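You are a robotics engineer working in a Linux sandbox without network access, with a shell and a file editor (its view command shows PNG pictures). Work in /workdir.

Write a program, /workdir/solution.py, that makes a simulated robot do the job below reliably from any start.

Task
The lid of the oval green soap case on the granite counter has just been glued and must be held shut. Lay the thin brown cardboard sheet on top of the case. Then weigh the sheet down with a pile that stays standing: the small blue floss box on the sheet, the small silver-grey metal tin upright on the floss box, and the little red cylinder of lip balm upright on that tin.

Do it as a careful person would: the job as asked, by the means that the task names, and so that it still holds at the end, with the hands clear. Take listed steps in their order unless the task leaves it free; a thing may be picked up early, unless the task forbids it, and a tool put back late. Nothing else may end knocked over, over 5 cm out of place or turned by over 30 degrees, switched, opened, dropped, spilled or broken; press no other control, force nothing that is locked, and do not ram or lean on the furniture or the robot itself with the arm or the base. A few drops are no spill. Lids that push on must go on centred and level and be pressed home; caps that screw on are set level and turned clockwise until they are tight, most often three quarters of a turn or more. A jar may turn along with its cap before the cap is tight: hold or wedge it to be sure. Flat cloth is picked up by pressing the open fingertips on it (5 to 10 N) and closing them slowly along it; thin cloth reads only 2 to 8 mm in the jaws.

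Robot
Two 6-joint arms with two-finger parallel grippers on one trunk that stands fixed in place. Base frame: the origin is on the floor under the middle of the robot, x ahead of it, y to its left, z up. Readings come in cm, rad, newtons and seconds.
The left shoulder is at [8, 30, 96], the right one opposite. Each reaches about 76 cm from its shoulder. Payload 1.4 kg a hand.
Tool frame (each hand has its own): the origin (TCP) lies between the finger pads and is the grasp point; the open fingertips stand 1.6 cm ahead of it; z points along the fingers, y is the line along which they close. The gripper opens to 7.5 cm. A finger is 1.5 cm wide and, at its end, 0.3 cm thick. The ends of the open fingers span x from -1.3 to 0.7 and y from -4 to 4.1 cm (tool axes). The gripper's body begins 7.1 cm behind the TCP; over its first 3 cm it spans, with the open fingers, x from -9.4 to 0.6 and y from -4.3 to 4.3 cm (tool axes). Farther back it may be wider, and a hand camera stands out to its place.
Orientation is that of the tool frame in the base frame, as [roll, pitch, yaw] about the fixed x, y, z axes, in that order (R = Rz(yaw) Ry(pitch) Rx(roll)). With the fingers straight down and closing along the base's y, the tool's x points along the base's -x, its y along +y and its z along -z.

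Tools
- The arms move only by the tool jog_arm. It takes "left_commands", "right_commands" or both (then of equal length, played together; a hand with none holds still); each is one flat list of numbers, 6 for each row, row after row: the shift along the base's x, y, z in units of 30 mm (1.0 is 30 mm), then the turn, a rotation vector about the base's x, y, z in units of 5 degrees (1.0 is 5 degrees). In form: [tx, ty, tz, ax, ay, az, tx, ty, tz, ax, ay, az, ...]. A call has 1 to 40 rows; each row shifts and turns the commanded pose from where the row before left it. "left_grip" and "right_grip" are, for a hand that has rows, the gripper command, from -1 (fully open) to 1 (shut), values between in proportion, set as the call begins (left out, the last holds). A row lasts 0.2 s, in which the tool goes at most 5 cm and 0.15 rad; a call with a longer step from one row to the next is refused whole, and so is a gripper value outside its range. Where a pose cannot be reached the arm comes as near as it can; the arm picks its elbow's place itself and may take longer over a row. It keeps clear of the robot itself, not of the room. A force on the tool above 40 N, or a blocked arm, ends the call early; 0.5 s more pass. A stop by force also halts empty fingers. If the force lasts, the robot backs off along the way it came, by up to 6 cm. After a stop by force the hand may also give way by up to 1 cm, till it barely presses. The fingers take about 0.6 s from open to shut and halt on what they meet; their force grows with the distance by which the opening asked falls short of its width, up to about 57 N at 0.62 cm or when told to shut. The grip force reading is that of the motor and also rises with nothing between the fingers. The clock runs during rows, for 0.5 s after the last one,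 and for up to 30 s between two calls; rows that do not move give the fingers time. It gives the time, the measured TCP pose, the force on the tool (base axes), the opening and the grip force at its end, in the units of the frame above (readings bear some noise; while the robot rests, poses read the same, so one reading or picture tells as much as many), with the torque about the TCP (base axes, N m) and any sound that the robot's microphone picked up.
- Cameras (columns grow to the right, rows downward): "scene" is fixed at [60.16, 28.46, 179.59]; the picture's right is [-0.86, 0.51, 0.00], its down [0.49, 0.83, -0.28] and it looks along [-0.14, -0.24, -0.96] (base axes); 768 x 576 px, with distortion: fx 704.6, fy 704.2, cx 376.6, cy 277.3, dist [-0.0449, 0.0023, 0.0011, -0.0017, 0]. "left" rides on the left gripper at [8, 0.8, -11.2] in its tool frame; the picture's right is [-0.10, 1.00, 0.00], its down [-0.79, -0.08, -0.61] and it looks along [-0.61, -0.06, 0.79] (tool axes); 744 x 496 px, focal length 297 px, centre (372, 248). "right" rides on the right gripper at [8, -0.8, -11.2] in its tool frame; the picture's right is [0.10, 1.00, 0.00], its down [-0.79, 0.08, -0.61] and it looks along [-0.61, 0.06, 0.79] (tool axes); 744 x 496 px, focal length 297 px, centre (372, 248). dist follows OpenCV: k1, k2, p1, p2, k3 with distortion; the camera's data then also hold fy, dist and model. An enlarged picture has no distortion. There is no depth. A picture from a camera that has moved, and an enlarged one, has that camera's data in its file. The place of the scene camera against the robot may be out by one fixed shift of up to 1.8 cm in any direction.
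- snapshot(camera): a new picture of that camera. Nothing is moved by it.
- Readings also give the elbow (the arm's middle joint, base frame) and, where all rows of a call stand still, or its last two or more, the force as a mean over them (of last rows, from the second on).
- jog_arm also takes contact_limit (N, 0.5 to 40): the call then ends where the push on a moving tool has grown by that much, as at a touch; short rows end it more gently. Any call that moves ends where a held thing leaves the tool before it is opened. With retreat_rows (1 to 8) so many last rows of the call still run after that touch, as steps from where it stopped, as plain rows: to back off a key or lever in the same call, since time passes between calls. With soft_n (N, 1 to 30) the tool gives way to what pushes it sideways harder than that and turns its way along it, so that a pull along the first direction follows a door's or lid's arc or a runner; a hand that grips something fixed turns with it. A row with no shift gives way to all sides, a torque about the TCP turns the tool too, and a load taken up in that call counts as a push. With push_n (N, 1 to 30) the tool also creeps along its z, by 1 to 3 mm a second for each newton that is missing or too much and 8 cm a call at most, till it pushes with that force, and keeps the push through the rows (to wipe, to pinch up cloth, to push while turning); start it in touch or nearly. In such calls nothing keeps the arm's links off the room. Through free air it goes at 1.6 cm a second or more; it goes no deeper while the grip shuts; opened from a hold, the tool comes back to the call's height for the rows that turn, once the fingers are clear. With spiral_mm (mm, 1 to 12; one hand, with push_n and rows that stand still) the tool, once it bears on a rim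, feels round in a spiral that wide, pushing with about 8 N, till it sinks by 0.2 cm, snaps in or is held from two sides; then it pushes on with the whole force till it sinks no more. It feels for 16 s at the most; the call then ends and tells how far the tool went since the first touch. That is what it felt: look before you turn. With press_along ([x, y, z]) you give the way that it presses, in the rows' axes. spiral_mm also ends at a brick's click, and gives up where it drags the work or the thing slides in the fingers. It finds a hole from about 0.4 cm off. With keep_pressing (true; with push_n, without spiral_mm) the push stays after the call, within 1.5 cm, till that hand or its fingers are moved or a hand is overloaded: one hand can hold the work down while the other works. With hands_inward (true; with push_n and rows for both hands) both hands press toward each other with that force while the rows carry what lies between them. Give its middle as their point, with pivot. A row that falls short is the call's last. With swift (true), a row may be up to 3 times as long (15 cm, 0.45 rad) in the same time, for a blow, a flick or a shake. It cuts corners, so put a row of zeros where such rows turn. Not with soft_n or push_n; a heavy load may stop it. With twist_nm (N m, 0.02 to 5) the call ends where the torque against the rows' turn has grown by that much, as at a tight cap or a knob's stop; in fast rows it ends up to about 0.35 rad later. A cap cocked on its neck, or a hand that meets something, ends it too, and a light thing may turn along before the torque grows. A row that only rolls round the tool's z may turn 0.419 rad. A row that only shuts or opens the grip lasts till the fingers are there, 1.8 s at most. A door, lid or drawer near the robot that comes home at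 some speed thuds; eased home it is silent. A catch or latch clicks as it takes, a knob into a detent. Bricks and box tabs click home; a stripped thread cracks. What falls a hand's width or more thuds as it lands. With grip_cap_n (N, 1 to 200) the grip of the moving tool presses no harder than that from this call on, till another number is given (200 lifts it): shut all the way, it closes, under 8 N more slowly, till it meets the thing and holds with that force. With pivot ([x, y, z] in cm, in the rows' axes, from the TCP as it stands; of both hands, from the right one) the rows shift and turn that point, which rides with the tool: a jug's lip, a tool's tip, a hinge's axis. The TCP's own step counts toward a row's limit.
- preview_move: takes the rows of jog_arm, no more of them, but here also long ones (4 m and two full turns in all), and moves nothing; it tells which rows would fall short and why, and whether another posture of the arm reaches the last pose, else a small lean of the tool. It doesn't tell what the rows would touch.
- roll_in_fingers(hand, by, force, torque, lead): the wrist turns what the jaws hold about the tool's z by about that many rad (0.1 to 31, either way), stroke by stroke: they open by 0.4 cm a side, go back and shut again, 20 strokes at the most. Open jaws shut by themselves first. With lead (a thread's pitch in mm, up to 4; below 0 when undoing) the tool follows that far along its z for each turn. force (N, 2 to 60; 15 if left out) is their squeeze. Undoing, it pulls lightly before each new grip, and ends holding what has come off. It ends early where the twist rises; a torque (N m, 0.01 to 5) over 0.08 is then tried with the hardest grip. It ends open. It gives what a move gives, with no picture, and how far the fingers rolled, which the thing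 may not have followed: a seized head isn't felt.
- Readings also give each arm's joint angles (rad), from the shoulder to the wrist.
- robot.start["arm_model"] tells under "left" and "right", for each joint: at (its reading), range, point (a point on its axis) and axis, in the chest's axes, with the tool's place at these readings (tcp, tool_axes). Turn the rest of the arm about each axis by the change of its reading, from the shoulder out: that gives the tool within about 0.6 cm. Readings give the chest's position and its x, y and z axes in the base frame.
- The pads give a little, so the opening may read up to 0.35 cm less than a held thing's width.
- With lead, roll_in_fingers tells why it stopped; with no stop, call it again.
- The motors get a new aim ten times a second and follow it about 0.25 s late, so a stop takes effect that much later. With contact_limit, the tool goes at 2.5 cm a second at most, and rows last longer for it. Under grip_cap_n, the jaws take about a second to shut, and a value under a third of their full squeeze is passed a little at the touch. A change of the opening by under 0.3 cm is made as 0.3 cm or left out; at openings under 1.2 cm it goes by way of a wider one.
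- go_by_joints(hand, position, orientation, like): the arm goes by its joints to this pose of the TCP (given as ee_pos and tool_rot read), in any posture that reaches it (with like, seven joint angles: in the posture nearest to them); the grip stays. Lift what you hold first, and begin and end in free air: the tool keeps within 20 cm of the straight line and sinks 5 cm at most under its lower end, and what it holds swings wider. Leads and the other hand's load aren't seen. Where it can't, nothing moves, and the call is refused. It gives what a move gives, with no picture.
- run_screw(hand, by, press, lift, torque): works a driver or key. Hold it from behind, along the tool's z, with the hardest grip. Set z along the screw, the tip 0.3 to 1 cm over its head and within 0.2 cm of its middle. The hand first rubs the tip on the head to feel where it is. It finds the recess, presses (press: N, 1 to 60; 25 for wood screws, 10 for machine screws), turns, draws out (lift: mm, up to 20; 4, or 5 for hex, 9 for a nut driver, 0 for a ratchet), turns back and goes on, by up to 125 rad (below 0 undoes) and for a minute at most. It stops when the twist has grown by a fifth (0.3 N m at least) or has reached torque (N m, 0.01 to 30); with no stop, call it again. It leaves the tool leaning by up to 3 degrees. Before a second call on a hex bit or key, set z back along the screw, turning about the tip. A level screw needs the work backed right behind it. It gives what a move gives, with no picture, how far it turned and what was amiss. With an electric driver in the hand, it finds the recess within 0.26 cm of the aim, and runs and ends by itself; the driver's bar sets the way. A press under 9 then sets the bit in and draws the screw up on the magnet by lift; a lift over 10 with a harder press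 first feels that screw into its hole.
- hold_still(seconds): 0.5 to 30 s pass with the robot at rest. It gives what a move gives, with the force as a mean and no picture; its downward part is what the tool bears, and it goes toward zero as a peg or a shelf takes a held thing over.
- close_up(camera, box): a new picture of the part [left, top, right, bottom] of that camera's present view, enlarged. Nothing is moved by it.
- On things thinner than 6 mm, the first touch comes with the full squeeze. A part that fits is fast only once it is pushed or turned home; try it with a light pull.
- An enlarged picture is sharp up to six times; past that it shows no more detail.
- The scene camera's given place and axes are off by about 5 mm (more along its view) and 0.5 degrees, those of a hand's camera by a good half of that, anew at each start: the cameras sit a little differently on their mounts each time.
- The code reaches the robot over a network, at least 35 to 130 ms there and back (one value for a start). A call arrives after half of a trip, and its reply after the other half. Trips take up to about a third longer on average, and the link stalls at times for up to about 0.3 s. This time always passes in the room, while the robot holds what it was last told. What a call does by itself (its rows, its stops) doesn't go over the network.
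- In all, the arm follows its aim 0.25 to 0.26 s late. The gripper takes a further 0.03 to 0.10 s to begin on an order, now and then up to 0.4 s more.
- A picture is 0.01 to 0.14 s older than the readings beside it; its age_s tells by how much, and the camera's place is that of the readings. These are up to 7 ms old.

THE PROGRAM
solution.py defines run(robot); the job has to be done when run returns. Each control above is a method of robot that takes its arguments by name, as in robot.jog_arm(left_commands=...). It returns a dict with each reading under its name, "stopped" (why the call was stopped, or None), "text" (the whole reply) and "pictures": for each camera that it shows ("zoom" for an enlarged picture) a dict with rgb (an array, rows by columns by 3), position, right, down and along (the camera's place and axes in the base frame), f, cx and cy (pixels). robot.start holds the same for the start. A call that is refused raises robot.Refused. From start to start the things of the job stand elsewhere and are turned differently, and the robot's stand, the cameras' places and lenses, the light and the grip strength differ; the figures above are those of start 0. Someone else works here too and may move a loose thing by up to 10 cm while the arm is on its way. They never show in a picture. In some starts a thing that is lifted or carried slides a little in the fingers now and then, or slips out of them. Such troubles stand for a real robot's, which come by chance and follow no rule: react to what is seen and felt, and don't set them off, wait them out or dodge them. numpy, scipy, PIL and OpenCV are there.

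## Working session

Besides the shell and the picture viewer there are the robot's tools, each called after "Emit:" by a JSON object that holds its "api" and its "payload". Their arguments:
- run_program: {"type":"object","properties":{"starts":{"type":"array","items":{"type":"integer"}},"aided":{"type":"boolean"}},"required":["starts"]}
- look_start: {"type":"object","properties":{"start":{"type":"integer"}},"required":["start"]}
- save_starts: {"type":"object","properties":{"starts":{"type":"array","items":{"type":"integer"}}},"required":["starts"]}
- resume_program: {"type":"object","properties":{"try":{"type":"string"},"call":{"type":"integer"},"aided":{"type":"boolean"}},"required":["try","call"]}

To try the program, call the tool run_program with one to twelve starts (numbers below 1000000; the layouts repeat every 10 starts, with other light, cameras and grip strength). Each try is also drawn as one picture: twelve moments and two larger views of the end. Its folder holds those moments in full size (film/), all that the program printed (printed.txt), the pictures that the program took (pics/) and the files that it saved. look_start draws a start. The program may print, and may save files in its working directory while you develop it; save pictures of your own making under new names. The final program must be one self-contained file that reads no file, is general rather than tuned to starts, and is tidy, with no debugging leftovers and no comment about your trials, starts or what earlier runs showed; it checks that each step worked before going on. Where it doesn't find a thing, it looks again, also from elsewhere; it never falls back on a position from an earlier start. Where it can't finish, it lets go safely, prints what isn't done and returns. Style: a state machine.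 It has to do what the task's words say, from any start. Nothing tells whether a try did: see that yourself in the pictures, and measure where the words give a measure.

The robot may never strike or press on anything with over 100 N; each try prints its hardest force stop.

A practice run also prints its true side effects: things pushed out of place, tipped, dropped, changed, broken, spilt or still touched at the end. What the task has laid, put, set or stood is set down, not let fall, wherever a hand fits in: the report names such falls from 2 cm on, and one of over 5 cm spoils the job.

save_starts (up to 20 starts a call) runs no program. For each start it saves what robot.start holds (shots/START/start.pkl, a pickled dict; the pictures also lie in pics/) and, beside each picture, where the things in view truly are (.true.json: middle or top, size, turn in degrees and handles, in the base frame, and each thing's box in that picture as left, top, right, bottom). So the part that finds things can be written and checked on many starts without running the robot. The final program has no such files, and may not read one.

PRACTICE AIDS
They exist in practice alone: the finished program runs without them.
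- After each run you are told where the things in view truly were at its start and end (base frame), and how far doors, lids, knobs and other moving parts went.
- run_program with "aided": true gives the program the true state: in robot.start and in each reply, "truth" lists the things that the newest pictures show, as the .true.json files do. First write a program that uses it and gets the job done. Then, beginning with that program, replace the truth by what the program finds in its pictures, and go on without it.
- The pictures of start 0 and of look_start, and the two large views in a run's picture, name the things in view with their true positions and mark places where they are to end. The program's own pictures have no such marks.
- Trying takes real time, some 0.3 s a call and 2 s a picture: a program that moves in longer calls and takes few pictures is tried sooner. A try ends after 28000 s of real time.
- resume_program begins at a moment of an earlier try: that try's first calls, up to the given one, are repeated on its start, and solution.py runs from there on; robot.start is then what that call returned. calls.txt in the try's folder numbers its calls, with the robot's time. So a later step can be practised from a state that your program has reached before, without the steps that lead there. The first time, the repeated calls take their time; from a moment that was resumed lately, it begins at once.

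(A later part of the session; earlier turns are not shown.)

Emit:
{"api": "run_program", "payload": {"starts": [740,741,742,743,744,745,746,747,748,749]}}

```text
start 740: the program ran to its end; ended at 453 s after 306 calls; force stops 0; side effects: none; picture: runs/028_start740/film.png
truly, at the start (base frame, cm): cardboard sheet middle [55.5, 3.2, 86.2], turned -90.0 degrees; soap box middle [65.8, -4.8, 88.0], turned -94.0 degrees; floss box middle [58.0, 32.0, 87.5], turned -90.0 degrees; small tin middle [57.5, 24.7, 89.5], turned -158.0 degrees; lip balm middle [59.0, 14.1, 89.0], turned -90.0 degrees; body lotion bottle middle [60.0, 41.0, 93.3], turned -40.0 degrees; body lotion pump middle [59.7, 40.6, 103.0], slid to -0.0 (shut 0.0, open 1.3); hand wash bottle middle [67.5, 41.2, 91.8], turned -10.0 degrees; hand wash pump middle [67.4, 40.9, 100.0], slid to -0.0 (shut 0.0, open 1.3); soap tub middle [78.5, 38.6, 89.0], turned -90.0 degrees; round soap cake middle [78.5, 38.6, 90.5], turned -90.0 degrees
truly, at the end (base frame, cm): cardboard sheet middle [66.1, -4.8, 90.2], turned -39.0 degrees; soap box middle [65.8, -4.8, 88.0], turned -94.0 degrees; floss box middle [66.2, -5.0, 91.9], turned -58.0 degrees; small tin middle [66.2, -5.2, 96.9], turned -167.0 degrees; lip balm middle [65.9, -5.5, 103.4], turned -98.0 degrees; body lotion pump middle [59.7, 40.6, 103.0], slid to -0.0 (shut 0.0, open 1.3); body lotion bottle middle [60.0, 41.0, 93.3], turned -40.0 degrees
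truly, parts that move: body lotion pump slides from 0 (shut) to 13 (open) mm: -0 at the start, -0 to -0 on the way, -0 at the end; hand wash pump slides from 0 (shut) to 13 (open) mm: -0 at the start, -0 to -0 on the way, -0 at the end; washbasin tap turns from 0 (shut) to 120 (open) degrees: 0 at the start, 0 to 0 on the way, 0 at the end
REACH: the floss box is no longer where it was
The pile stands on the soap case.

start 741: the program ran to its end; ended at 511 s after 346 calls; force stops 0; side effects: none; picture: runs/028_start741/film.png
truly, at the start (base frame, cm): cardboard sheet middle [45.5, 18.2, 86.2], turned -90.0 degrees; soap box middle [64.0, 10.1, 88.0], turned 179.0 degrees; floss box middle [53.3, 48.0, 87.5], turned -86.0 degrees; small tin middle [51.9, 36.1, 89.5], turned 13.0 degrees; lip balm middle [49.0, 29.1, 89.0], turned -90.0 degrees; body lotion bottle middle [50.0, 56.0, 93.3], turned -40.0 degrees; body lotion pump middle [49.7, 55.6, 103.0], slid to -0.0 (shut 0.0, open 1.3); hand wash bottle middle [57.5, 56.2, 91.8], turned -10.0 degrees; hand wash pump middle [57.4, 55.9, 100.0], slid to -0.0 (shut 0.0, open 1.3); stand mirror glass middle [56.5, -37.5, 58.5], turned to 0.0 degrees (shut -30.0, open 45.0); soap tub middle [68.5, 53.6, 89.0], turned -90.0 degrees; round soap cake middle [68.5, 53.6, 90.5], turned -90.0 degrees; cleaning alcohol bottle middle [64.5, -45.2, 64.4], turned -100.0 degrees; bag of rags middle [60.8, -54.8, 66.5]; wooden box middle [46.5, -48.2, 55.0], turned -87.0 degrees; stand mirror middle [56.3, -37.5, 54.3], turned -82.0 degrees
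truly, at the end (base frame, cm): cardboard sheet middle [64.0, 10.2, 90.2], turned -43.0 degrees; soap box middle [64.0, 10.1, 88.0], turned 179.0 degrees; floss box middle [63.9, 9.9, 91.9], turned 162.0 degrees; small tin middle [63.9, 10.1, 96.9], turned -56.0 degrees; lip balm middle [64.2, 9.9, 103.4], turned -148.0 degrees; body lotion pump middle [49.7, 55.6, 103.0], slid to -0.0 (shut 0.0, open 1.3); body lotion bottle middle [50.0, 56.0, 93.3], turned -40.0 degrees; hand wash pump middle [57.4, 55.9, 100.0], slid to -0.0 (shut 0.0, open 1.3); hand wash bottle middle [57.5, 56.2, 91.8], turned -10.0 degrees
truly, parts that move: body lotion pump slides from 0 (shut) to 13 (open) mm: -0 at the start, -0 to -0 on the way, -0 at the end; hand wash pump slides from 0 (shut) to 13 (open) mm: -0 at the start, -0 to -0 on the way, -0 at the end; stand mirror glass turns from -30 (shut) to 45 (open) degrees: 0 at the start, 0 to 0 on the way, 0 at the end; washbasin tap turns from 0 (shut) to 120 (open) degrees: 0 at the start, 0 to 0 on the way, 0 at the end
GRASP: the tin is no longer where it was
REACH: the lip balm is no longer where it was
The pile stands on the soap case.

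start 742: the program ran to its end; ended at 454 s after 318 calls; force stops 0; side effects: none; picture: runs/028_start742/film.png
truly, at the start (base frame, cm): cardboard sheet middle [45.5, 3.2, 86.2], turned -90.0 degrees; soap box middle [60.3, -3.1, 88.0], turned 6.0 degrees; floss box middle [49.0, 31.4, 87.5], turned 2.0 degrees; small tin middle [46.7, 23.4, 89.5], turned 58.0 degrees; lip balm middle [49.0, 14.1, 89.0], turned -90.0 degrees; body lotion bottle middle [50.0, 41.0, 93.3], turned -40.0 degrees; body lotion pump middle [49.7, 40.6, 103.0], slid to -0.0 (shut 0.0, open 1.3); hand wash bottle middle [57.5, 41.2, 91.8], turned -10.0 degrees; hand wash pump middle [57.4, 40.9, 100.0], slid to -0.0 (shut 0.0, open 1.3); soap tub middle [68.5, 38.6, 89.0], turned -90.0 degrees; round soap cake middle [68.5, 38.6, 90.5], turned -90.0 degrees; lid middle [64.5, -60.2, 77.7], turned -100.0 degrees; stand mirror glass middle [56.5, -52.5, 58.5], turned to 0.0 degrees (shut -30.0, open 45.0)
truly, at the end (base frame, cm): cardboard sheet middle [60.4, -3.2, 90.2], turned -95.0 degrees; soap box middle [60.3, -3.1, 88.0], turned 6.0 degrees; floss box middle [60.3, -3.2, 91.9], turned -123.0 degrees; small tin middle [60.8, -2.9, 96.9], turned -1.0 degrees; lip balm middle [60.8, -3.1, 103.4], turned -94.0 degrees; body lotion pump middle [49.7, 40.6, 103.0], slid to -0.0 (shut 0.0, open 1.3); body lotion bottle middle [50.0, 41.0, 93.3], turned -40.0 degrees; hand wash pump middle [57.4, 40.9, 100.0], slid to -0.0 (shut 0.0, open 1.3); hand wash bottle middle [57.5, 41.2, 91.8], turned -10.0 degrees
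truly, parts that move: body lotion pump slides from 0 (shut) to 13 (open) mm: -0 at the start, -0 to -0 on the way, -0 at the end; hand wash pump slides from 0 (shut) to 13 (open) mm: -0 at the start, -0 to -0 on the way, -0 at the end; stand mirror glass turns from -30 (shut) to 45 (open) degrees: 0 at the start, 0 to 0 on the way, 0 at the end; washbasin tap turns from 0 (shut) to 120 (open) degrees: 0 at the start, 0 to 0 on the way, 0 at the end
CARRY: the left arm was stopped: stopped in row 11 (left hand): the held thing left the tool; the commanded pose is now the measured one
The pile stands on the soap case.

start 743: the program ran to its end; ended at 490 s after 253 calls; force stops 0; side effects: small tin tipped; small tin was dropped, not set down; picture: runs/028_start743/film.png
truly, at the start (base frame, cm): cardboard sheet middle [45.5, 8.2, 86.2], turned -90.0 degrees; soap box middle [66.1, -0.1, 88.0], turned 157.0 degrees; floss box middle [45.7, 36.5, 87.5], turned 131.0 degrees; small tin middle [56.6, 35.6, 89.5], turned 64.0 degrees; lip balm middle [49.0, 19.1, 89.0], turned -90.0 degrees; body lotion bottle middle [50.0, 46.0, 93.3], turned -40.0 degrees; body lotion pump middle [49.7, 45.6, 103.0], slid to -0.0 (shut 0.0, open 1.3); hand wash bottle middle [57.5, 46.2, 91.8], turned -10.0 degrees; hand wash pump middle [57.4, 45.9, 100.0], slid to -0.0 (shut 0.0, open 1.3); soap tub middle [68.5, 43.6, 89.0], turned -90.0 degrees; round soap cake middle [68.5, 43.6, 90.5], turned -90.0 degrees; lid middle [64.5, -55.2, 77.7], turned -100.0 degrees; stand mirror glass middle [56.5, -47.5, 58.5], turned to 0.0 degrees (shut -30.0, open 45.0); washbasin tap middle [75.7, 43.0, 107.1], turned to 0.0 degrees (shut 0.0, open 120.0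); cleaning alcohol bottle middle [64.5, -55.2, 64.4], turned -100.0 degrees; stand mirror middle [56.3, -47.5, 54.3], turned -82.0 degrees
truly, at the end (base frame, cm): cardboard sheet middle [66.2, -0.3, 90.2], turned -43.0 degrees; soap box middle [66.1, -0.1, 88.0], turned 157.0 degrees; floss box middle [66.3, -0.7, 91.9], turned 63.0 degrees; small tin middle [68.7, 21.8, 76.2], turned -11.0 degrees; lip balm middle [49.0, 19.1, 89.0], turned -90.0 degrees; body lotion pump middle [49.7, 45.6, 103.0], slid to -0.0 (shut 0.0, open 1.3); body lotion bottle middle [50.0, 46.0, 93.3], turned -40.0 degrees; hand wash pump middle [57.4, 45.9, 100.0], slid to -0.0 (shut 0.0, open 1.3); hand wash bottle middle [57.5, 46.2, 91.8], turned -10.0 degrees
truly, parts that move: body lotion pump slides from 0 (shut) to 13 (open) mm: -0 at the start, -0 to -0 on the way, -0 at the end; hand wash pump slides from 0 (shut) to 13 (open) mm: -0 at the start, -0 to -0 on the way, -0 at the end; stand mirror glass turns from -30 (shut) to 45 (open) degrees: 0 at the start, 0 to 0 on the way, 0 at the end; washbasin tap turns from 0 (shut) to 120 (open) degrees: 0 at the start, 0 to 0 on the way, 0 at the end
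CARRY: the left arm was stopped: stopped in row 13 (left hand): the held thing left the tool; the commanded pose is now the measured one
Not to be seen: tin
Not to be seen: tin
Not to be seen: tin
Not on the pile: tin, lip balm

start 744: the program ran to its end; ended at 373 s after 270 calls; force stops 0; side effects: none; picture: runs/028_start744/film.png
truly, at the start (base frame, cm): cardboard sheet middle [50.5, 18.2, 86.2], turned -90.0 degrees; soap box middle [63.4, 9.5, 88.0], turned 99.0 degrees; floss box middle [51.4, 46.1, 87.5], turned -104.0 degrees; small tin middle [55.4, 34.6, 89.5], turned 90.0 degrees; lip balm middle [54.0, 29.1, 89.0], turned -90.0 degrees; body lotion bottle middle [55.0, 56.0, 93.3], turned -40.0 degrees; body lotion pump middle [54.7, 55.6, 103.0], slid to -0.0 (shut 0.0, open 1.3); hand wash bottle middle [62.5, 56.2, 91.8], turned -10.0 degrees; lid middle [69.5, -45.2, 77.7], turned -100.0 degrees; hand wash pump middle [62.4, 55.9, 100.0], slid to -0.0 (shut 0.0, open 1.3); stand mirror glass middle [61.5, -37.5, 58.5], turned to 0.0 degrees (shut -30.0, open 45.0); wooden box middle [51.5, -48.2, 55.0], turned -87.0 degrees; soap tub middle [73.5, 53.6, 89.0], turned -90.0 degrees; round soap cake middle [73.5, 53.6, 90.5], turned -90.0 degrees; bag of rags middle [65.8, -54.8, 66.5]; cleaning alcohol bottle middle [69.5, -45.2, 64.4], turned -100.0 degrees
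truly, at the end (base frame, cm): cardboard sheet middle [63.4, 9.2, 90.2], turned -54.0 degrees; soap box middle [63.4, 9.5, 88.0], turned 99.0 degrees; floss box middle [63.4, 9.2, 91.9], turned -120.0 degrees; small tin middle [63.6, 8.9, 96.9], turned 4.0 degrees; lip balm middle [63.8, 8.7, 103.4], turned -92.0 degrees; body lotion pump middle [54.7, 55.6, 103.0], slid to -0.0 (shut 0.0, open 1.3); body lotion bottle middle [55.0, 56.0, 93.3], turned -40.0 degrees; hand wash pump middle [62.4, 55.9, 100.0], slid to -0.0 (shut 0.0, open 1.3)
truly, parts that move: body lotion pump slides from 0 (shut) to 13 (open) mm: -0 at the start, -0 to -0 on the way, -0 at the end; hand wash pump slides from 0 (shut) to 13 (open) mm: -0 at the start, -0 to -0 on the way, -0 at the end; stand mirror glass turns from -30 (shut) to 45 (open) degrees: 0 at the start, 0 to 0 on the way, 0 at the end; washbasin tap turns from 0 (shut) to 120 (open) degrees: 0 at the start, 0 to 0 on the way, 0 at the end
CARRY: the left arm was stopped: stopped in row 9 (left hand): the held thing left the tool; the commanded pose is now the measured one
The pile stands on the soap case.

start 745: the program ran to its end; ended at 334 s after 246 calls; force stops 0; side effects: none; picture: runs/028_start745/film.png
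truly, at the start (base frame, cm): cardboard sheet middle [40.5, 8.2, 86.2], turned -90.0 degrees; soap box middle [58.2, -1.0, 88.0], turned -17.0 degrees; floss box middle [43.9, 36.0, 87.5], turned 164.0 degrees; small tin middle [46.8, 26.3, 89.5], turned -129.0 degrees; lip balm middle [44.0, 19.1, 89.0], turned -90.0 degrees; body lotion bottle middle [45.0, 46.0, 93.3], turned -40.0 degrees; body lotion pump middle [44.7, 45.6, 103.0], slid to -0.0 (shut 0.0, open 1.3); hand wash bottle middle [52.5, 46.2, 91.8], turned -10.0 degrees; hand wash pump middle [52.4, 45.9, 100.0], slid to -0.0 (shut 0.0, open 1.3); lid middle [59.5, -55.2, 77.7], turned -100.0 degrees; soap tub middle [63.5, 43.6, 89.0], turned -90.0 degrees; round soap cake middle [63.5, 43.6, 90.5], turned -90.0 degrees; stand mirror glass middle [51.5, -47.5, 58.5], turned to 0.0 degrees (shut -30.0, open 45.0); cleaning alcohol bottle middle [59.5, -55.2, 64.4], turned -100.0 degrees; stand mirror middle [51.3, -47.5, 54.3], turned -82.0 degrees; rag middle [81.8, -30.8, 78.6], its own corners [[81.1, -25.6, 76.6], [88.7, -28.6, 76.6], [78.6, -38.5, 78.6], [83.2, -34.3, 77.3]], 38% lying open
truly, at the end (base frame, cm): cardboard sheet middle [58.5, -1.1, 90.2], turned -51.0 degrees; soap box middle [58.2, -1.0, 88.0], turned -17.0 degrees; floss box middle [58.6, -1.2, 91.9], turned 149.0 degrees; small tin middle [58.7, -1.3, 96.9], turned -129.0 degrees; lip balm middle [58.8, -1.3, 103.4], turned -106.0 degrees; body lotion pump middle [44.7, 45.6, 103.0], slid to -0.0 (shut 0.0, open 1.3); body lotion bottle middle [45.0, 46.0, 93.3], turned -40.0 degrees; hand wash pump middle [52.4, 45.9, 100.0], slid to -0.0 (shut 0.0, open 1.3); hand wash bottle middle [52.5, 46.2, 91.8], turned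 -10.0 degrees; round soap cake middle [63.5, 43.6, 90.5], turned -90.0 degrees
truly, parts that move: body lotion pump slides from 0 (shut) to 13 (open) mm: -0 at the start, -0 to -0 on the way, -0 at the end; hand wash pump slides from 0 (shut) to 13 (open) mm: -0 at the start, -0 to -0 on the way, -0 at the end; stand mirror glass turns from -30 (shut) to 45 (open) degrees: 0 at the start, 0 to 0 on the way, 0 at the end; washbasin tap turns from 0 (shut) to 120 (open) degrees: 0 at the start, 0 to 0 on the way, 0 at the end
The pile stands on the soap case.

start 746: the program ran to its end; ended at 420 s after 285 calls; force stops 0; side effects: none; picture: runs/028_start746/film.png
truly, at the start (base frame, cm): cardboard sheet middle [40.5, 8.2, 86.2], turned -90.0 degrees; soap box middle [53.2, -0.1, 88.0], turned -10.0 degrees; floss box middle [47.5, 29.7, 87.5], turned 5.0 degrees; small tin middle [40.3, 27.1, 89.5], turned 84.0 degrees; lip balm middle [44.0, 19.1, 89.0], turned -90.0 degrees; body lotion bottle middle [45.0, 46.0, 93.3], turned -40.0 degrees; body lotion pump middle [44.7, 45.6, 103.0], slid to -0.0 (shut 0.0, open 1.3); hand wash bottle middle [52.5, 46.2, 91.8], turned -10.0 degrees; hand wash pump middle [52.4, 45.9, 100.0], slid to -0.0 (shut 0.0, open 1.3); lid middle [59.5, -55.2, 77.7], turned -100.0 degrees; soap tub middle [63.5, 43.6, 89.0], turned -90.0 degrees; round soap cake middle [63.5, 43.6, 90.5], turned -90.0 degrees; stand mirror glass middle [51.5, -47.5, 58.5], turned to 0.0 degrees (shut -30.0, open 45.0); cleaning alcohol bottle middle [59.5, -55.2, 64.4], turned -100.0 degrees; stand mirror middle [51.3, -47.5, 54.3], turned -82.0 degrees; rag middle [81.8, -30.8, 78.6], its own corners [[81.1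, -25.6, 76.6], [88.7, -28.6, 76.6], [78.6, -38.5, 78.6], [83.2, -34.3, 77.3]], 38% lying open
truly, at the end (base frame, cm): cardboard sheet middle [53.4, -0.2, 90.2], turned -38.0 degrees; soap box middle [53.2, -0.1, 88.0], turned -10.0 degrees; floss box middle [53.3, 0.0, 91.9], turned -13.0 degrees; small tin middle [53.4, -0.1, 96.9], turned 108.0 degrees; lip balm middle [53.6, -0.4, 103.4], turned -122.0 degrees; body lotion pump middle [44.7, 45.6, 103.0], slid to -0.0 (shut 0.0, open 1.3); body lotion bottle middle [45.0, 46.0, 93.3], turned -40.0 degrees; hand wash pump middle [52.4, 45.9, 100.0], slid to -0.0 (shut 0.0, open 1.3); hand wash bottle middle [52.5, 46.2, 91.8], turned -10.0 degrees; round soap cake middle [63.5, 43.6, 90.5], turned -90.0 degrees; soap tub middle [63.5, 43.6, 89.0], turned -90.0 degrees
truly, parts that move: body lotion pump slides from 0 (shut) to 13 (open) mm: -0 at the start, -0 to -0 on the way, -0 at the end; hand wash pump slides from 0 (shut) to 13 (open) mm: -0 at the start, -0 to -0 on the way, -0 at the end; stand mirror glass turns from -30 (shut) to 45 (open) degrees: 0 at the start, 0 to 0 on the way, 0 at the end; washbasin tap turns from 0 (shut) to 120 (open) degrees: 0 at the start, 0 to 0 on the way, 0 at the end
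The pile stands on the soap case.

start 747: the program ran to its end; ended at 434 s after 302 calls; force stops 0; side effects: none; picture: runs/028_start747/film.png
truly, at the start (base frame, cm): cardboard sheet middle [45.5, 13.2, 86.2], turned -90.0 degrees; soap box middle [61.0, 6.7, 88.0], turned 11.0 degrees; floss box middle [45.9, 41.9, 87.5], turned 36.0 degrees; small tin middle [45.9, 31.5, 89.5], turned 93.0 degrees; lip balm middle [49.0, 24.1, 89.0], turned -90.0 degrees; body lotion bottle middle [50.0, 51.0, 93.3], turned -40.0 degrees; body lotion pump middle [49.7, 50.6, 103.0], slid to -0.0 (shut 0.0, open 1.3); lid middle [64.5, -50.2, 77.7], turned -100.0 degrees; hand wash bottle middle [57.5, 51.2, 91.8], turned -10.0 degrees; hand wash pump middle [57.4, 50.9, 100.0], slid to -0.0 (shut 0.0, open 1.3); stand mirror glass middle [56.5, -42.5, 58.5], turned to 0.0 degrees (shut -30.0, open 45.0); cleaning alcohol bottle middle [64.5, -50.2, 64.4], turned -100.0 degrees; wooden box middle [46.5, -53.2, 55.0], turned -87.0 degrees; soap tub middle [68.5, 48.6, 89.0], turned -90.0 degrees; round soap cake middle [68.5, 48.6, 90.5], turned -90.0 degrees; bag of rags middle [60.8, -59.8, 66.5]
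truly, at the end (base frame, cm): cardboard sheet middle [61.2, 6.5, 90.2], turned -27.0 degrees; soap box middle [61.0, 6.7, 88.0], turned 11.0 degrees; floss box middle [61.1, 6.4, 91.9], turned -23.0 degrees; small tin middle [61.3, 6.1, 96.9], turned 80.0 degrees; lip balm middle [61.2, 5.8, 103.4], turned -124.0 degrees; body lotion pump middle [49.7, 50.6, 103.0], slid to -0.0 (shut 0.0, open 1.3); body lotion bottle middle [50.0, 51.0, 93.3], turned -40.0 degrees; hand wash pump middle [57.4, 50.9, 100.0], slid to -0.0 (shut 0.0, open 1.3); hand wash bottle middle [57.5, 51.2, 91.8], turned -10.0 degrees
truly, parts that move: body lotion pump slides from 0 (shut) to 13 (open) mm: -0 at the start, -0 to -0 on the way, -0 at the end; hand wash pump slides from 0 (shut) to 13 (open) mm: -0 at the start, -0 to -0 on the way, -0 at the end; stand mirror glass turns from -30 (shut) to 45 (open) degrees: 0 at the start, 0 to 0 on the way, 0 at the end; washbasin tap turns from 0 (shut) to 120 (open) degrees: 0 at the start, 0 to 0 on the way, 0 at the end
The pile stands on the soap case.

start 748: the program ran to its end; ended at 325 s after 242 calls; force stops 0; side effects: none; picture: runs/028_start748/film.png
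truly, at the start (base frame, cm): cardboard sheet middle [50.5, 13.2, 86.2], turned -90.0 degrees; soap box middle [62.9, 4.6, 88.0], turned -95.0 degrees; floss box middle [51.2, 34.3, 87.5], turned -21.0 degrees; small tin middle [61.1, 40.1, 89.5], turned -26.0 degrees; lip balm middle [54.0, 24.1, 89.0], turned -90.0 degrees; body lotion bottle middle [55.0, 51.0, 93.3], turned -40.0 degrees; body lotion pump middle [54.7, 50.6, 103.0], slid to -0.0 (shut 0.0, open 1.3); hand wash bottle middle [62.5, 51.2, 91.8], turned -10.0 degrees; hand wash pump middle [62.4, 50.9, 100.0], slid to -0.0 (shut 0.0, open 1.3); lid middle [69.5, -50.2, 77.7], turned -100.0 degrees; soap tub middle [73.5, 48.6, 89.0], turned -90.0 degrees; round soap cake middle [73.5, 48.6, 90.5], turned -90.0 degrees; stand mirror glass middle [61.5, -42.5, 58.5], turned to 0.0 degrees (shut -30.0, open 45.0); wooden box middle [51.5, -53.2, 55.0], turned -87.0 degrees; cleaning alcohol bottle middle [69.5, -50.2, 64.4], turned -100.0 degrees
truly, at the end (base frame, cm): cardboard sheet middle [63.0, 4.4, 90.2], turned -41.0 degrees; soap box middle [62.9, 4.6, 88.0], turned -95.0 degrees; floss box middle [62.9, 4.3, 91.9], turned -24.0 degrees; small tin middle [63.5, 3.9, 96.9], turned -69.0 degrees; lip balm middle [63.6, 3.6, 103.4], turned -120.0 degrees; body lotion pump middle [54.7, 50.6, 103.0], slid to -0.0 (shut 0.0, open 1.3); body lotion bottle middle [55.0, 51.0, 93.3], turned -40.0 degrees; hand wash pump middle [62.4, 50.9, 100.0], slid to -0.0 (shut 0.0, open 1.3)
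truly, parts that move: body lotion pump slides from 0 (shut) to 13 (open) mm: -0 at the start, -0 to -0 on the way, -0 at the end; hand wash pump slides from 0 (shut) to 13 (open) mm: -0 at the start, -0 to -0 on the way, -0 at the end; stand mirror glass turns from -30 (shut) to 45 (open) degrees: 0 at the start, 0 to 0 on the way, 0 at the end; washbasin tap turns from 0 (shut) to 120 (open) degrees: 0 at the start, 0 to 0 on the way, 0 at the end
The pile stands on the soap case.

start 749: the program ran to its end; ended at 480 s after 303 calls; force stops 0; side effects: none; picture: runs/028_start749/film.png
truly, at the start (base frame, cm): cardboard sheet middle [55.5, 3.2, 86.2], turned -90.0 degrees; soap box middle [70.4, -4.5, 88.0], turned -109.0 degrees; floss box middle [60.5, 31.9, 87.5], turned -10.0 degrees; small tin middle [56.3, 21.9, 89.5], turned 6.0 degrees; lip balm middle [59.0, 14.1, 89.0], turned -90.0 degrees; body lotion bottle middle [60.0, 41.0, 93.3], turned -40.0 degrees; body lotion pump middle [59.7, 40.6, 103.0], slid to -0.0 (shut 0.0, open 1.3); hand wash bottle middle [67.5, 41.2, 91.8], turned -10.0 degrees; hand wash pump middle [67.4, 40.9, 100.0], slid to -0.0 (shut 0.0, open 1.3); soap tub middle [78.5, 38.6, 89.0], turned -90.0 degrees; round soap cake middle [78.5, 38.6, 90.5], turned -90.0 degrees
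truly, at the end (base frame, cm): cardboard sheet middle [70.6, -4.5, 90.2], turned -58.0 degrees; soap box middle [70.4, -4.5, 88.0], turned -109.0 degrees; floss box middle [70.7, -4.3, 91.9], turned -66.0 degrees; small tin middle [70.8, -4.2, 96.9], turned -2.0 degrees; lip balm middle [70.8, -4.1, 103.4], turned -96.0 degrees; body lotion pump middle [59.7, 40.6, 103.0], slid to -0.0 (shut 0.0, open 1.3); body lotion bottle middle [60.0, 41.0, 93.3], turned -40.0 degrees; hand wash pump middle [67.4, 40.9, 100.0], slid to -0.0 (shut 0.0, open 1.3)
truly, parts that move: body lotion pump slides from 0 (shut) to 13 (open) mm: -0 at the start, -0 to -0 on the way, -0 at the end; hand wash pump slides from 0 (shut) to 13 (open) mm: -0 at the start, -0 to -0 on the way, -0 at the end; washbasin tap turns from 0 (shut) to 120 (open) degrees: 0 at the start, 0 to 0 on the way, 0 at the end
The pile stands on the soap case.
```

```bash
cd /workdir; md5sum solution.py runs/028_start743/solution.py; for s in 742 743 744; do echo $s; ls runs/028_start$s/pics | grep "scene.png" | tr '\n' ' ' | sed 's/_scene.png//g'; echo; done
```

```text
eebe14636cd2482cdb7c0a8267e9228b  solution.py
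eebe14636cd2482cdb7c0a8267e9228b  runs/028_start743/solution.py
742
000 009 015 052 063 066 069 072 082 086 089 093 102 109 118 121 124 127 135 138 141 144 146 149 153 160 168 171 174 178 188 194 202 205 208 211 218 221 224 227 230 232 239 243 249 256 259 262 265 272 275 277 281 287 293 299 302 305 308 315 318 321 323 327 331 337 
743
000 009 015 049 060 063 066 069 080 084 088 092 095 099 107 114 123 126 129 132 139 142 145 148 151 153 156 161 168 175 178 181 184 191 195 200 229 257 
744
000 009 015 048 059 062 066 070 084 088 092 095 099 106 113 122 125 128 131 138 141 144 147 150 152 155 159 166 173 176 180 183 192 195 198 201 204 206 209 215 221 227 230 233 236 243 247 253 256 259 262 268 271 274 276 279 283 289 
```

View /workdir/runs/028_start743/film.png

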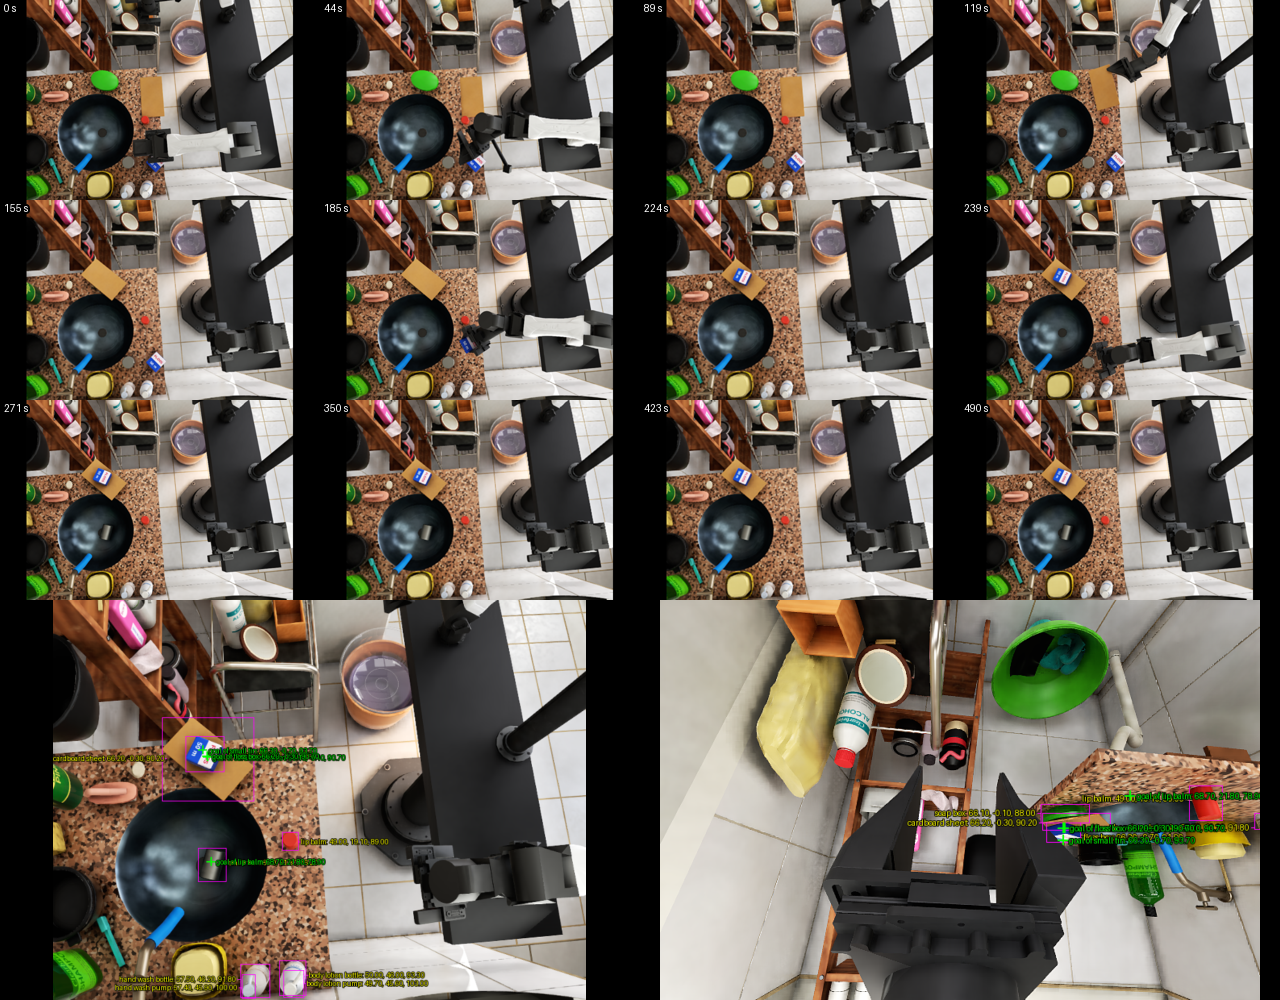

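View /workdir/runs/028_start742/film.png

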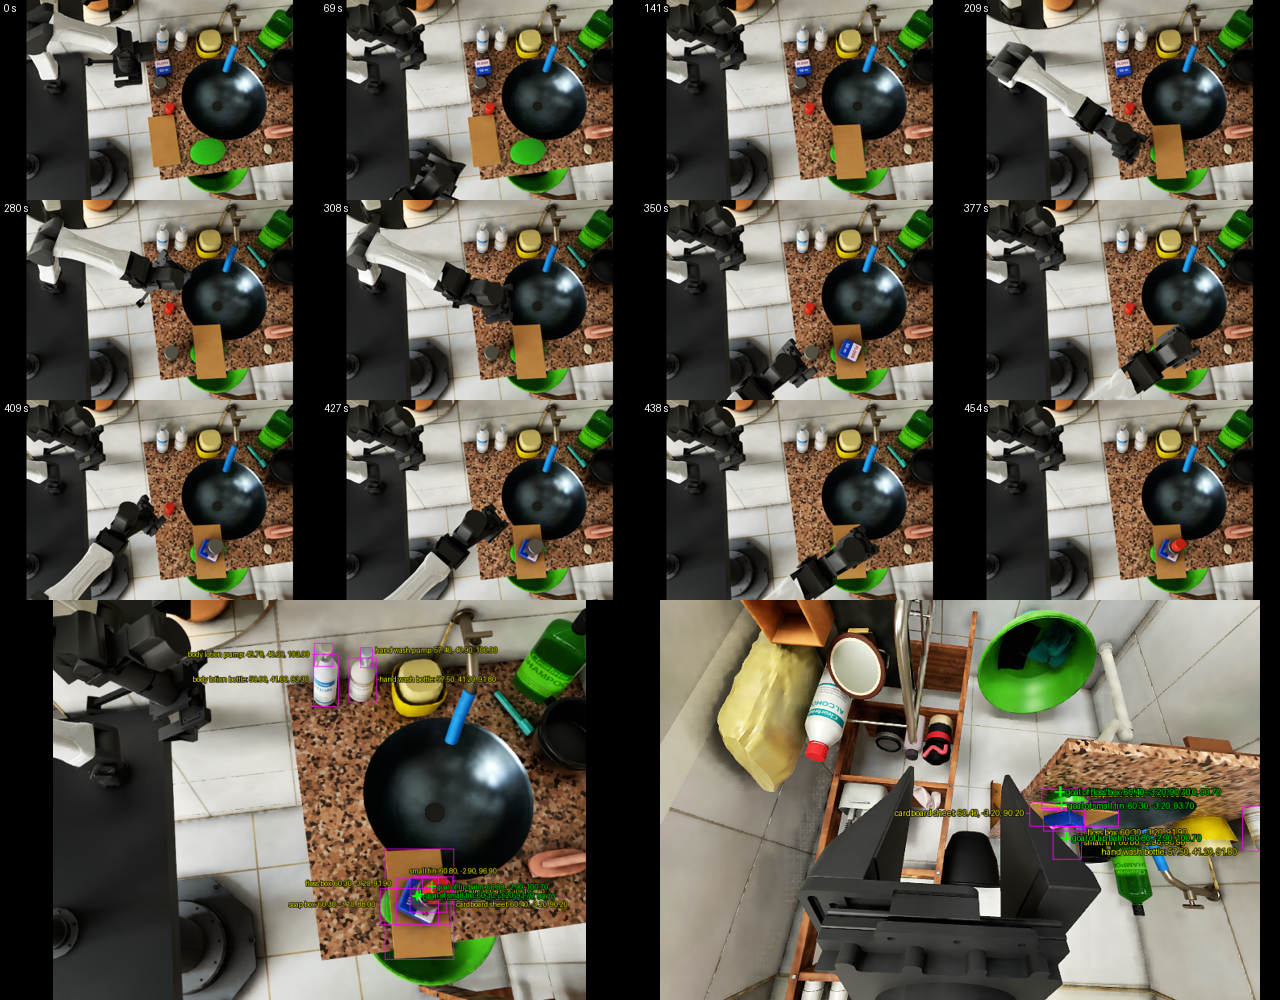

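View /workdir/runs/028_start744/film.png

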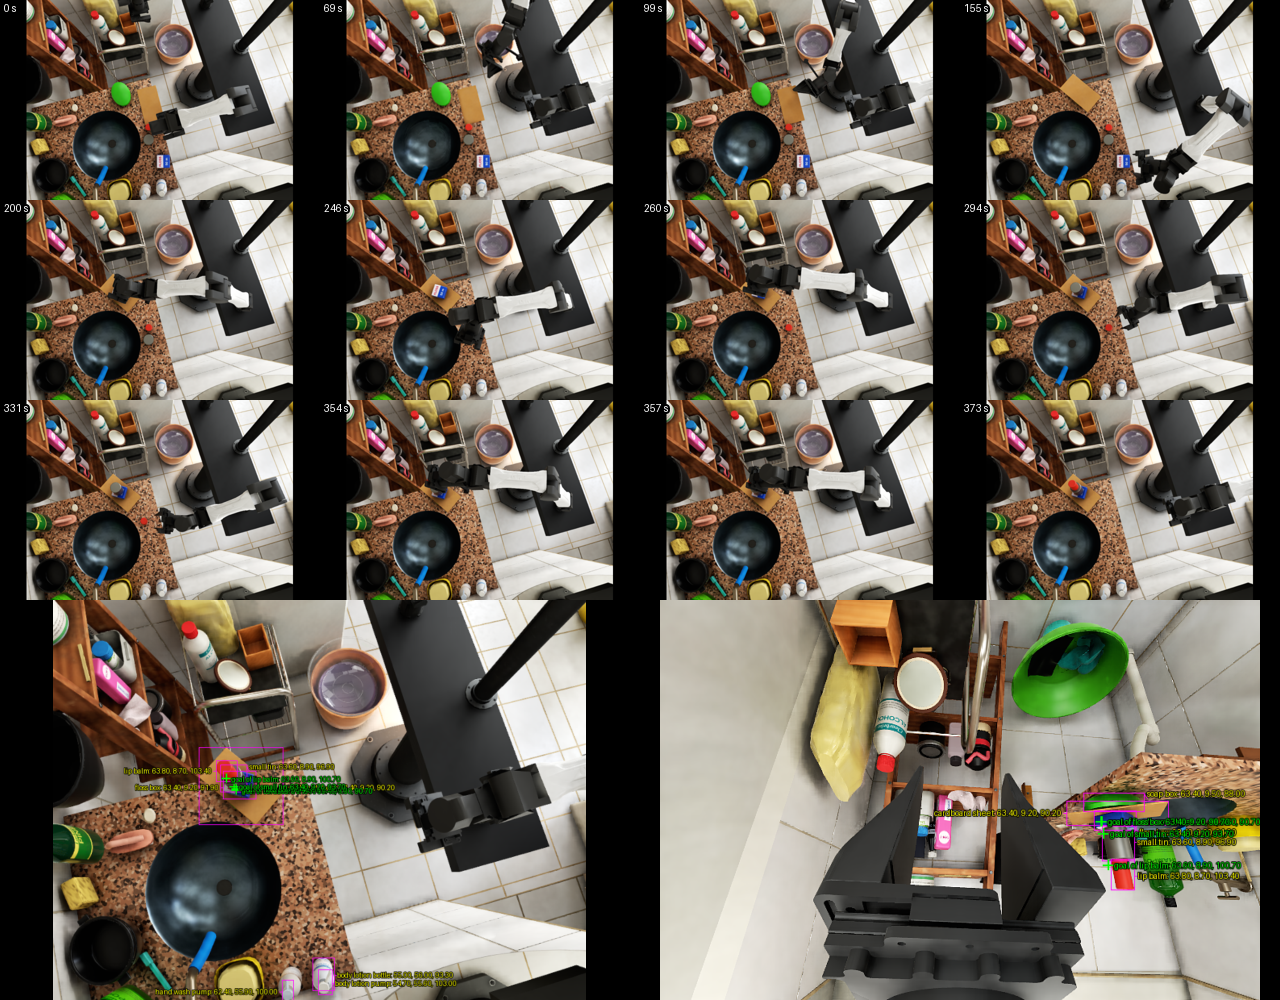

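```bash
cd /workdir && python3 - <<'E'
import cv2, numpy as np, glob
def row(s, ks, box):
    out=[]
    for k in ks:
        im=cv2.imread(f'runs/028_start{s}/pics/{k:03d}_scene.png')[box[1]:box[3],box[0]:box[2]]
        im=cv2.resize(im,(250,250)); cv2.putText(im,f'{s}:{k}',(3,14),0,.5,(255,255,255),2); out.append(im)
    return np.hstack(out)
cv2.imwrite('dev/m.png',np.vstack([row(742,[168,178,188,194,202,205],(300,110,620,430)),row(744,[221,233,236,243,247,253],(180,230,480,530)),row(743,[175,181,184,191,195,200],(150,250,470,570))]))
ends=[]
for s in range(740,750):
    f=sorted(glob.glob(f'runs/028_start{s}/pics/*_zoom.png'))[-1]
    im=cv2.resize(cv2.imread(f),(320,240)); cv2.putText(im,str(s),(3,18),0,.7,(255,255,255),2); ends.append(im)
cv2.imwrite('dev/ends.png',np.vstack([np.hstack(ends[:5]),np.hstack(ends[5:])]))
E
```

```text
(no output)
```

View /workdir/dev/m.png

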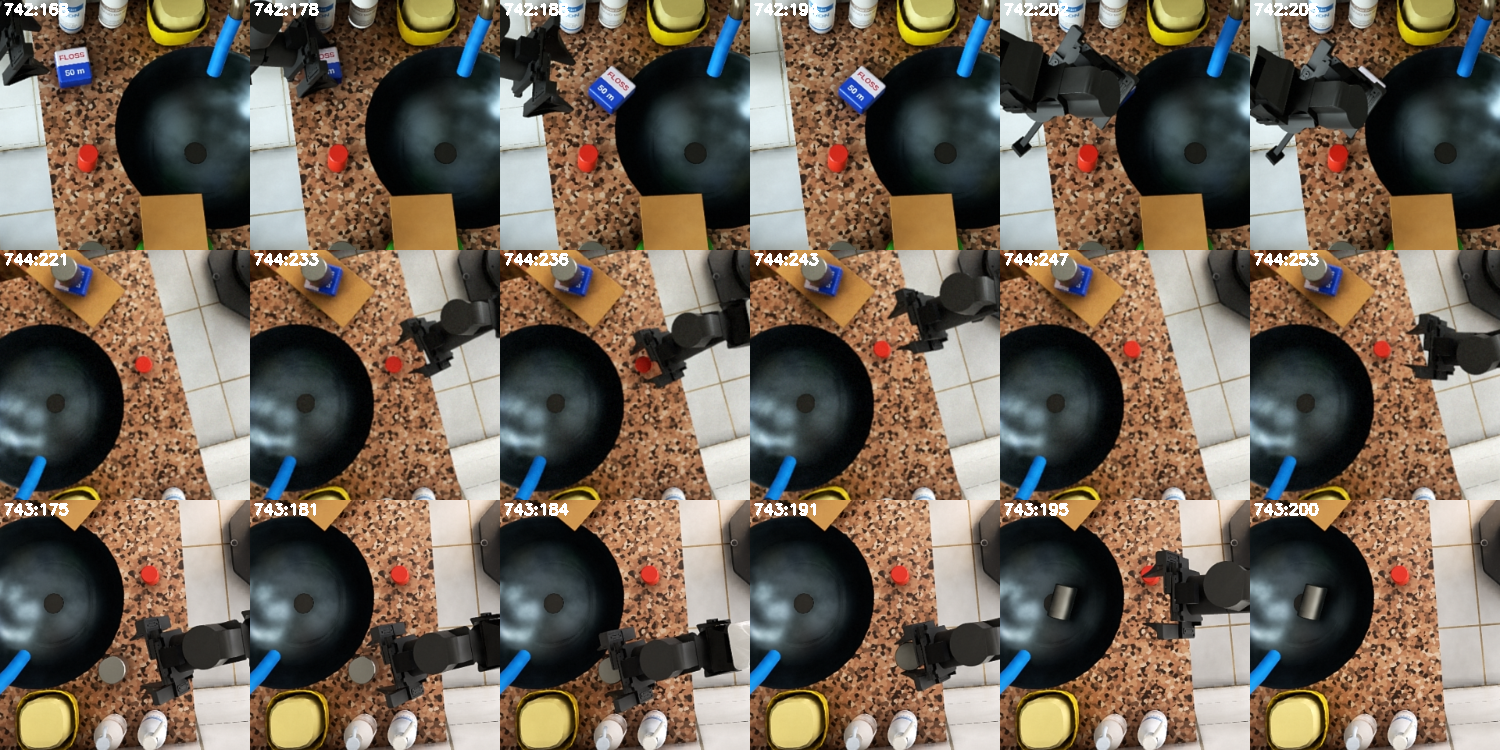

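View /workdir/dev/ends.png

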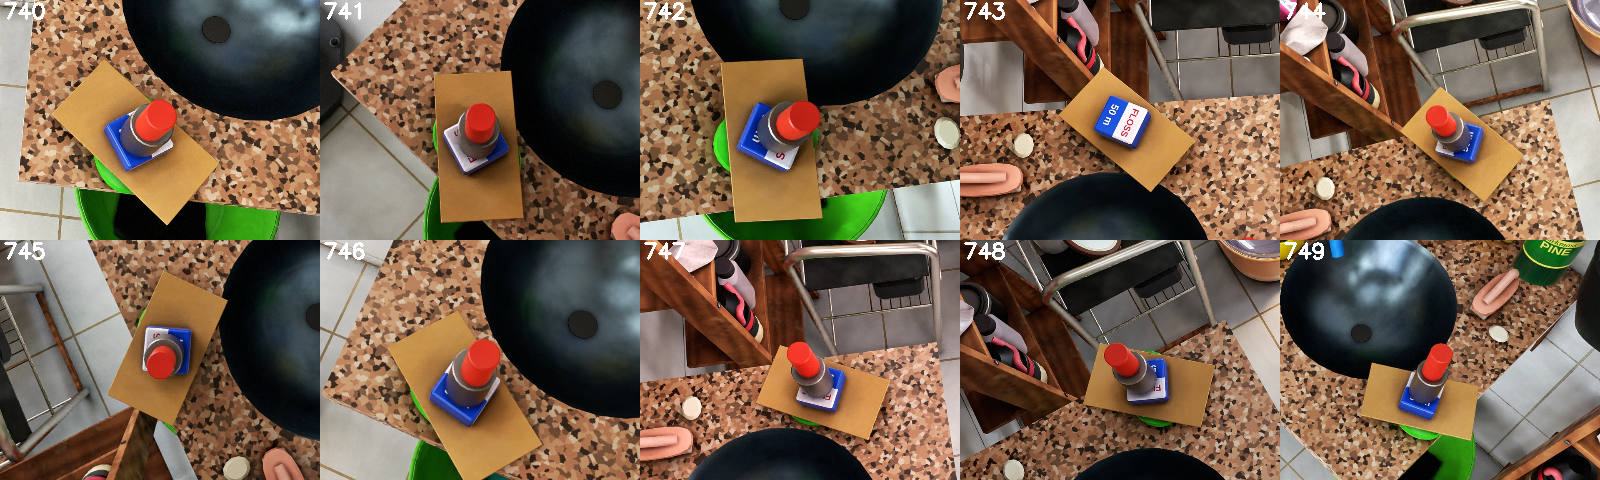

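```bash
cd /workdir && cmp solution.py runs/028_start749/solution.py && echo same; awk 'length>120' solution.py | wc -l; grep -n -i "truth\|pickle\|imwrite\|imread\|debug\|todo\|trial\|start [0-9]\|runs/\|sleep" solution.py; grep -n "print(" solution.py; grep -n "#" solution.py | grep -v -- "----" | cut -c1-150
```

```text
same
0
1532:                print(f"{state.name}: {trouble}")
1538:        print(reason)
1771:            print("The pile stands on the soap case.")
1899:        print("Not on the pile:", ", ".join(thing.name for thing in PILE[self.room.stacked() if self.room else 1:]))
559:COUNTER_HEIGHT = 86.0  # a first guess, till the height is measured
756:    # The causes of that error: shift, turn and scale of the map, offsets of the joints, shift and turn of the tool.
1272:# A thing is taken with the tool at `pick`, sits in it at `seat`, and touches down on its `spot` in the pose `goal`.
```

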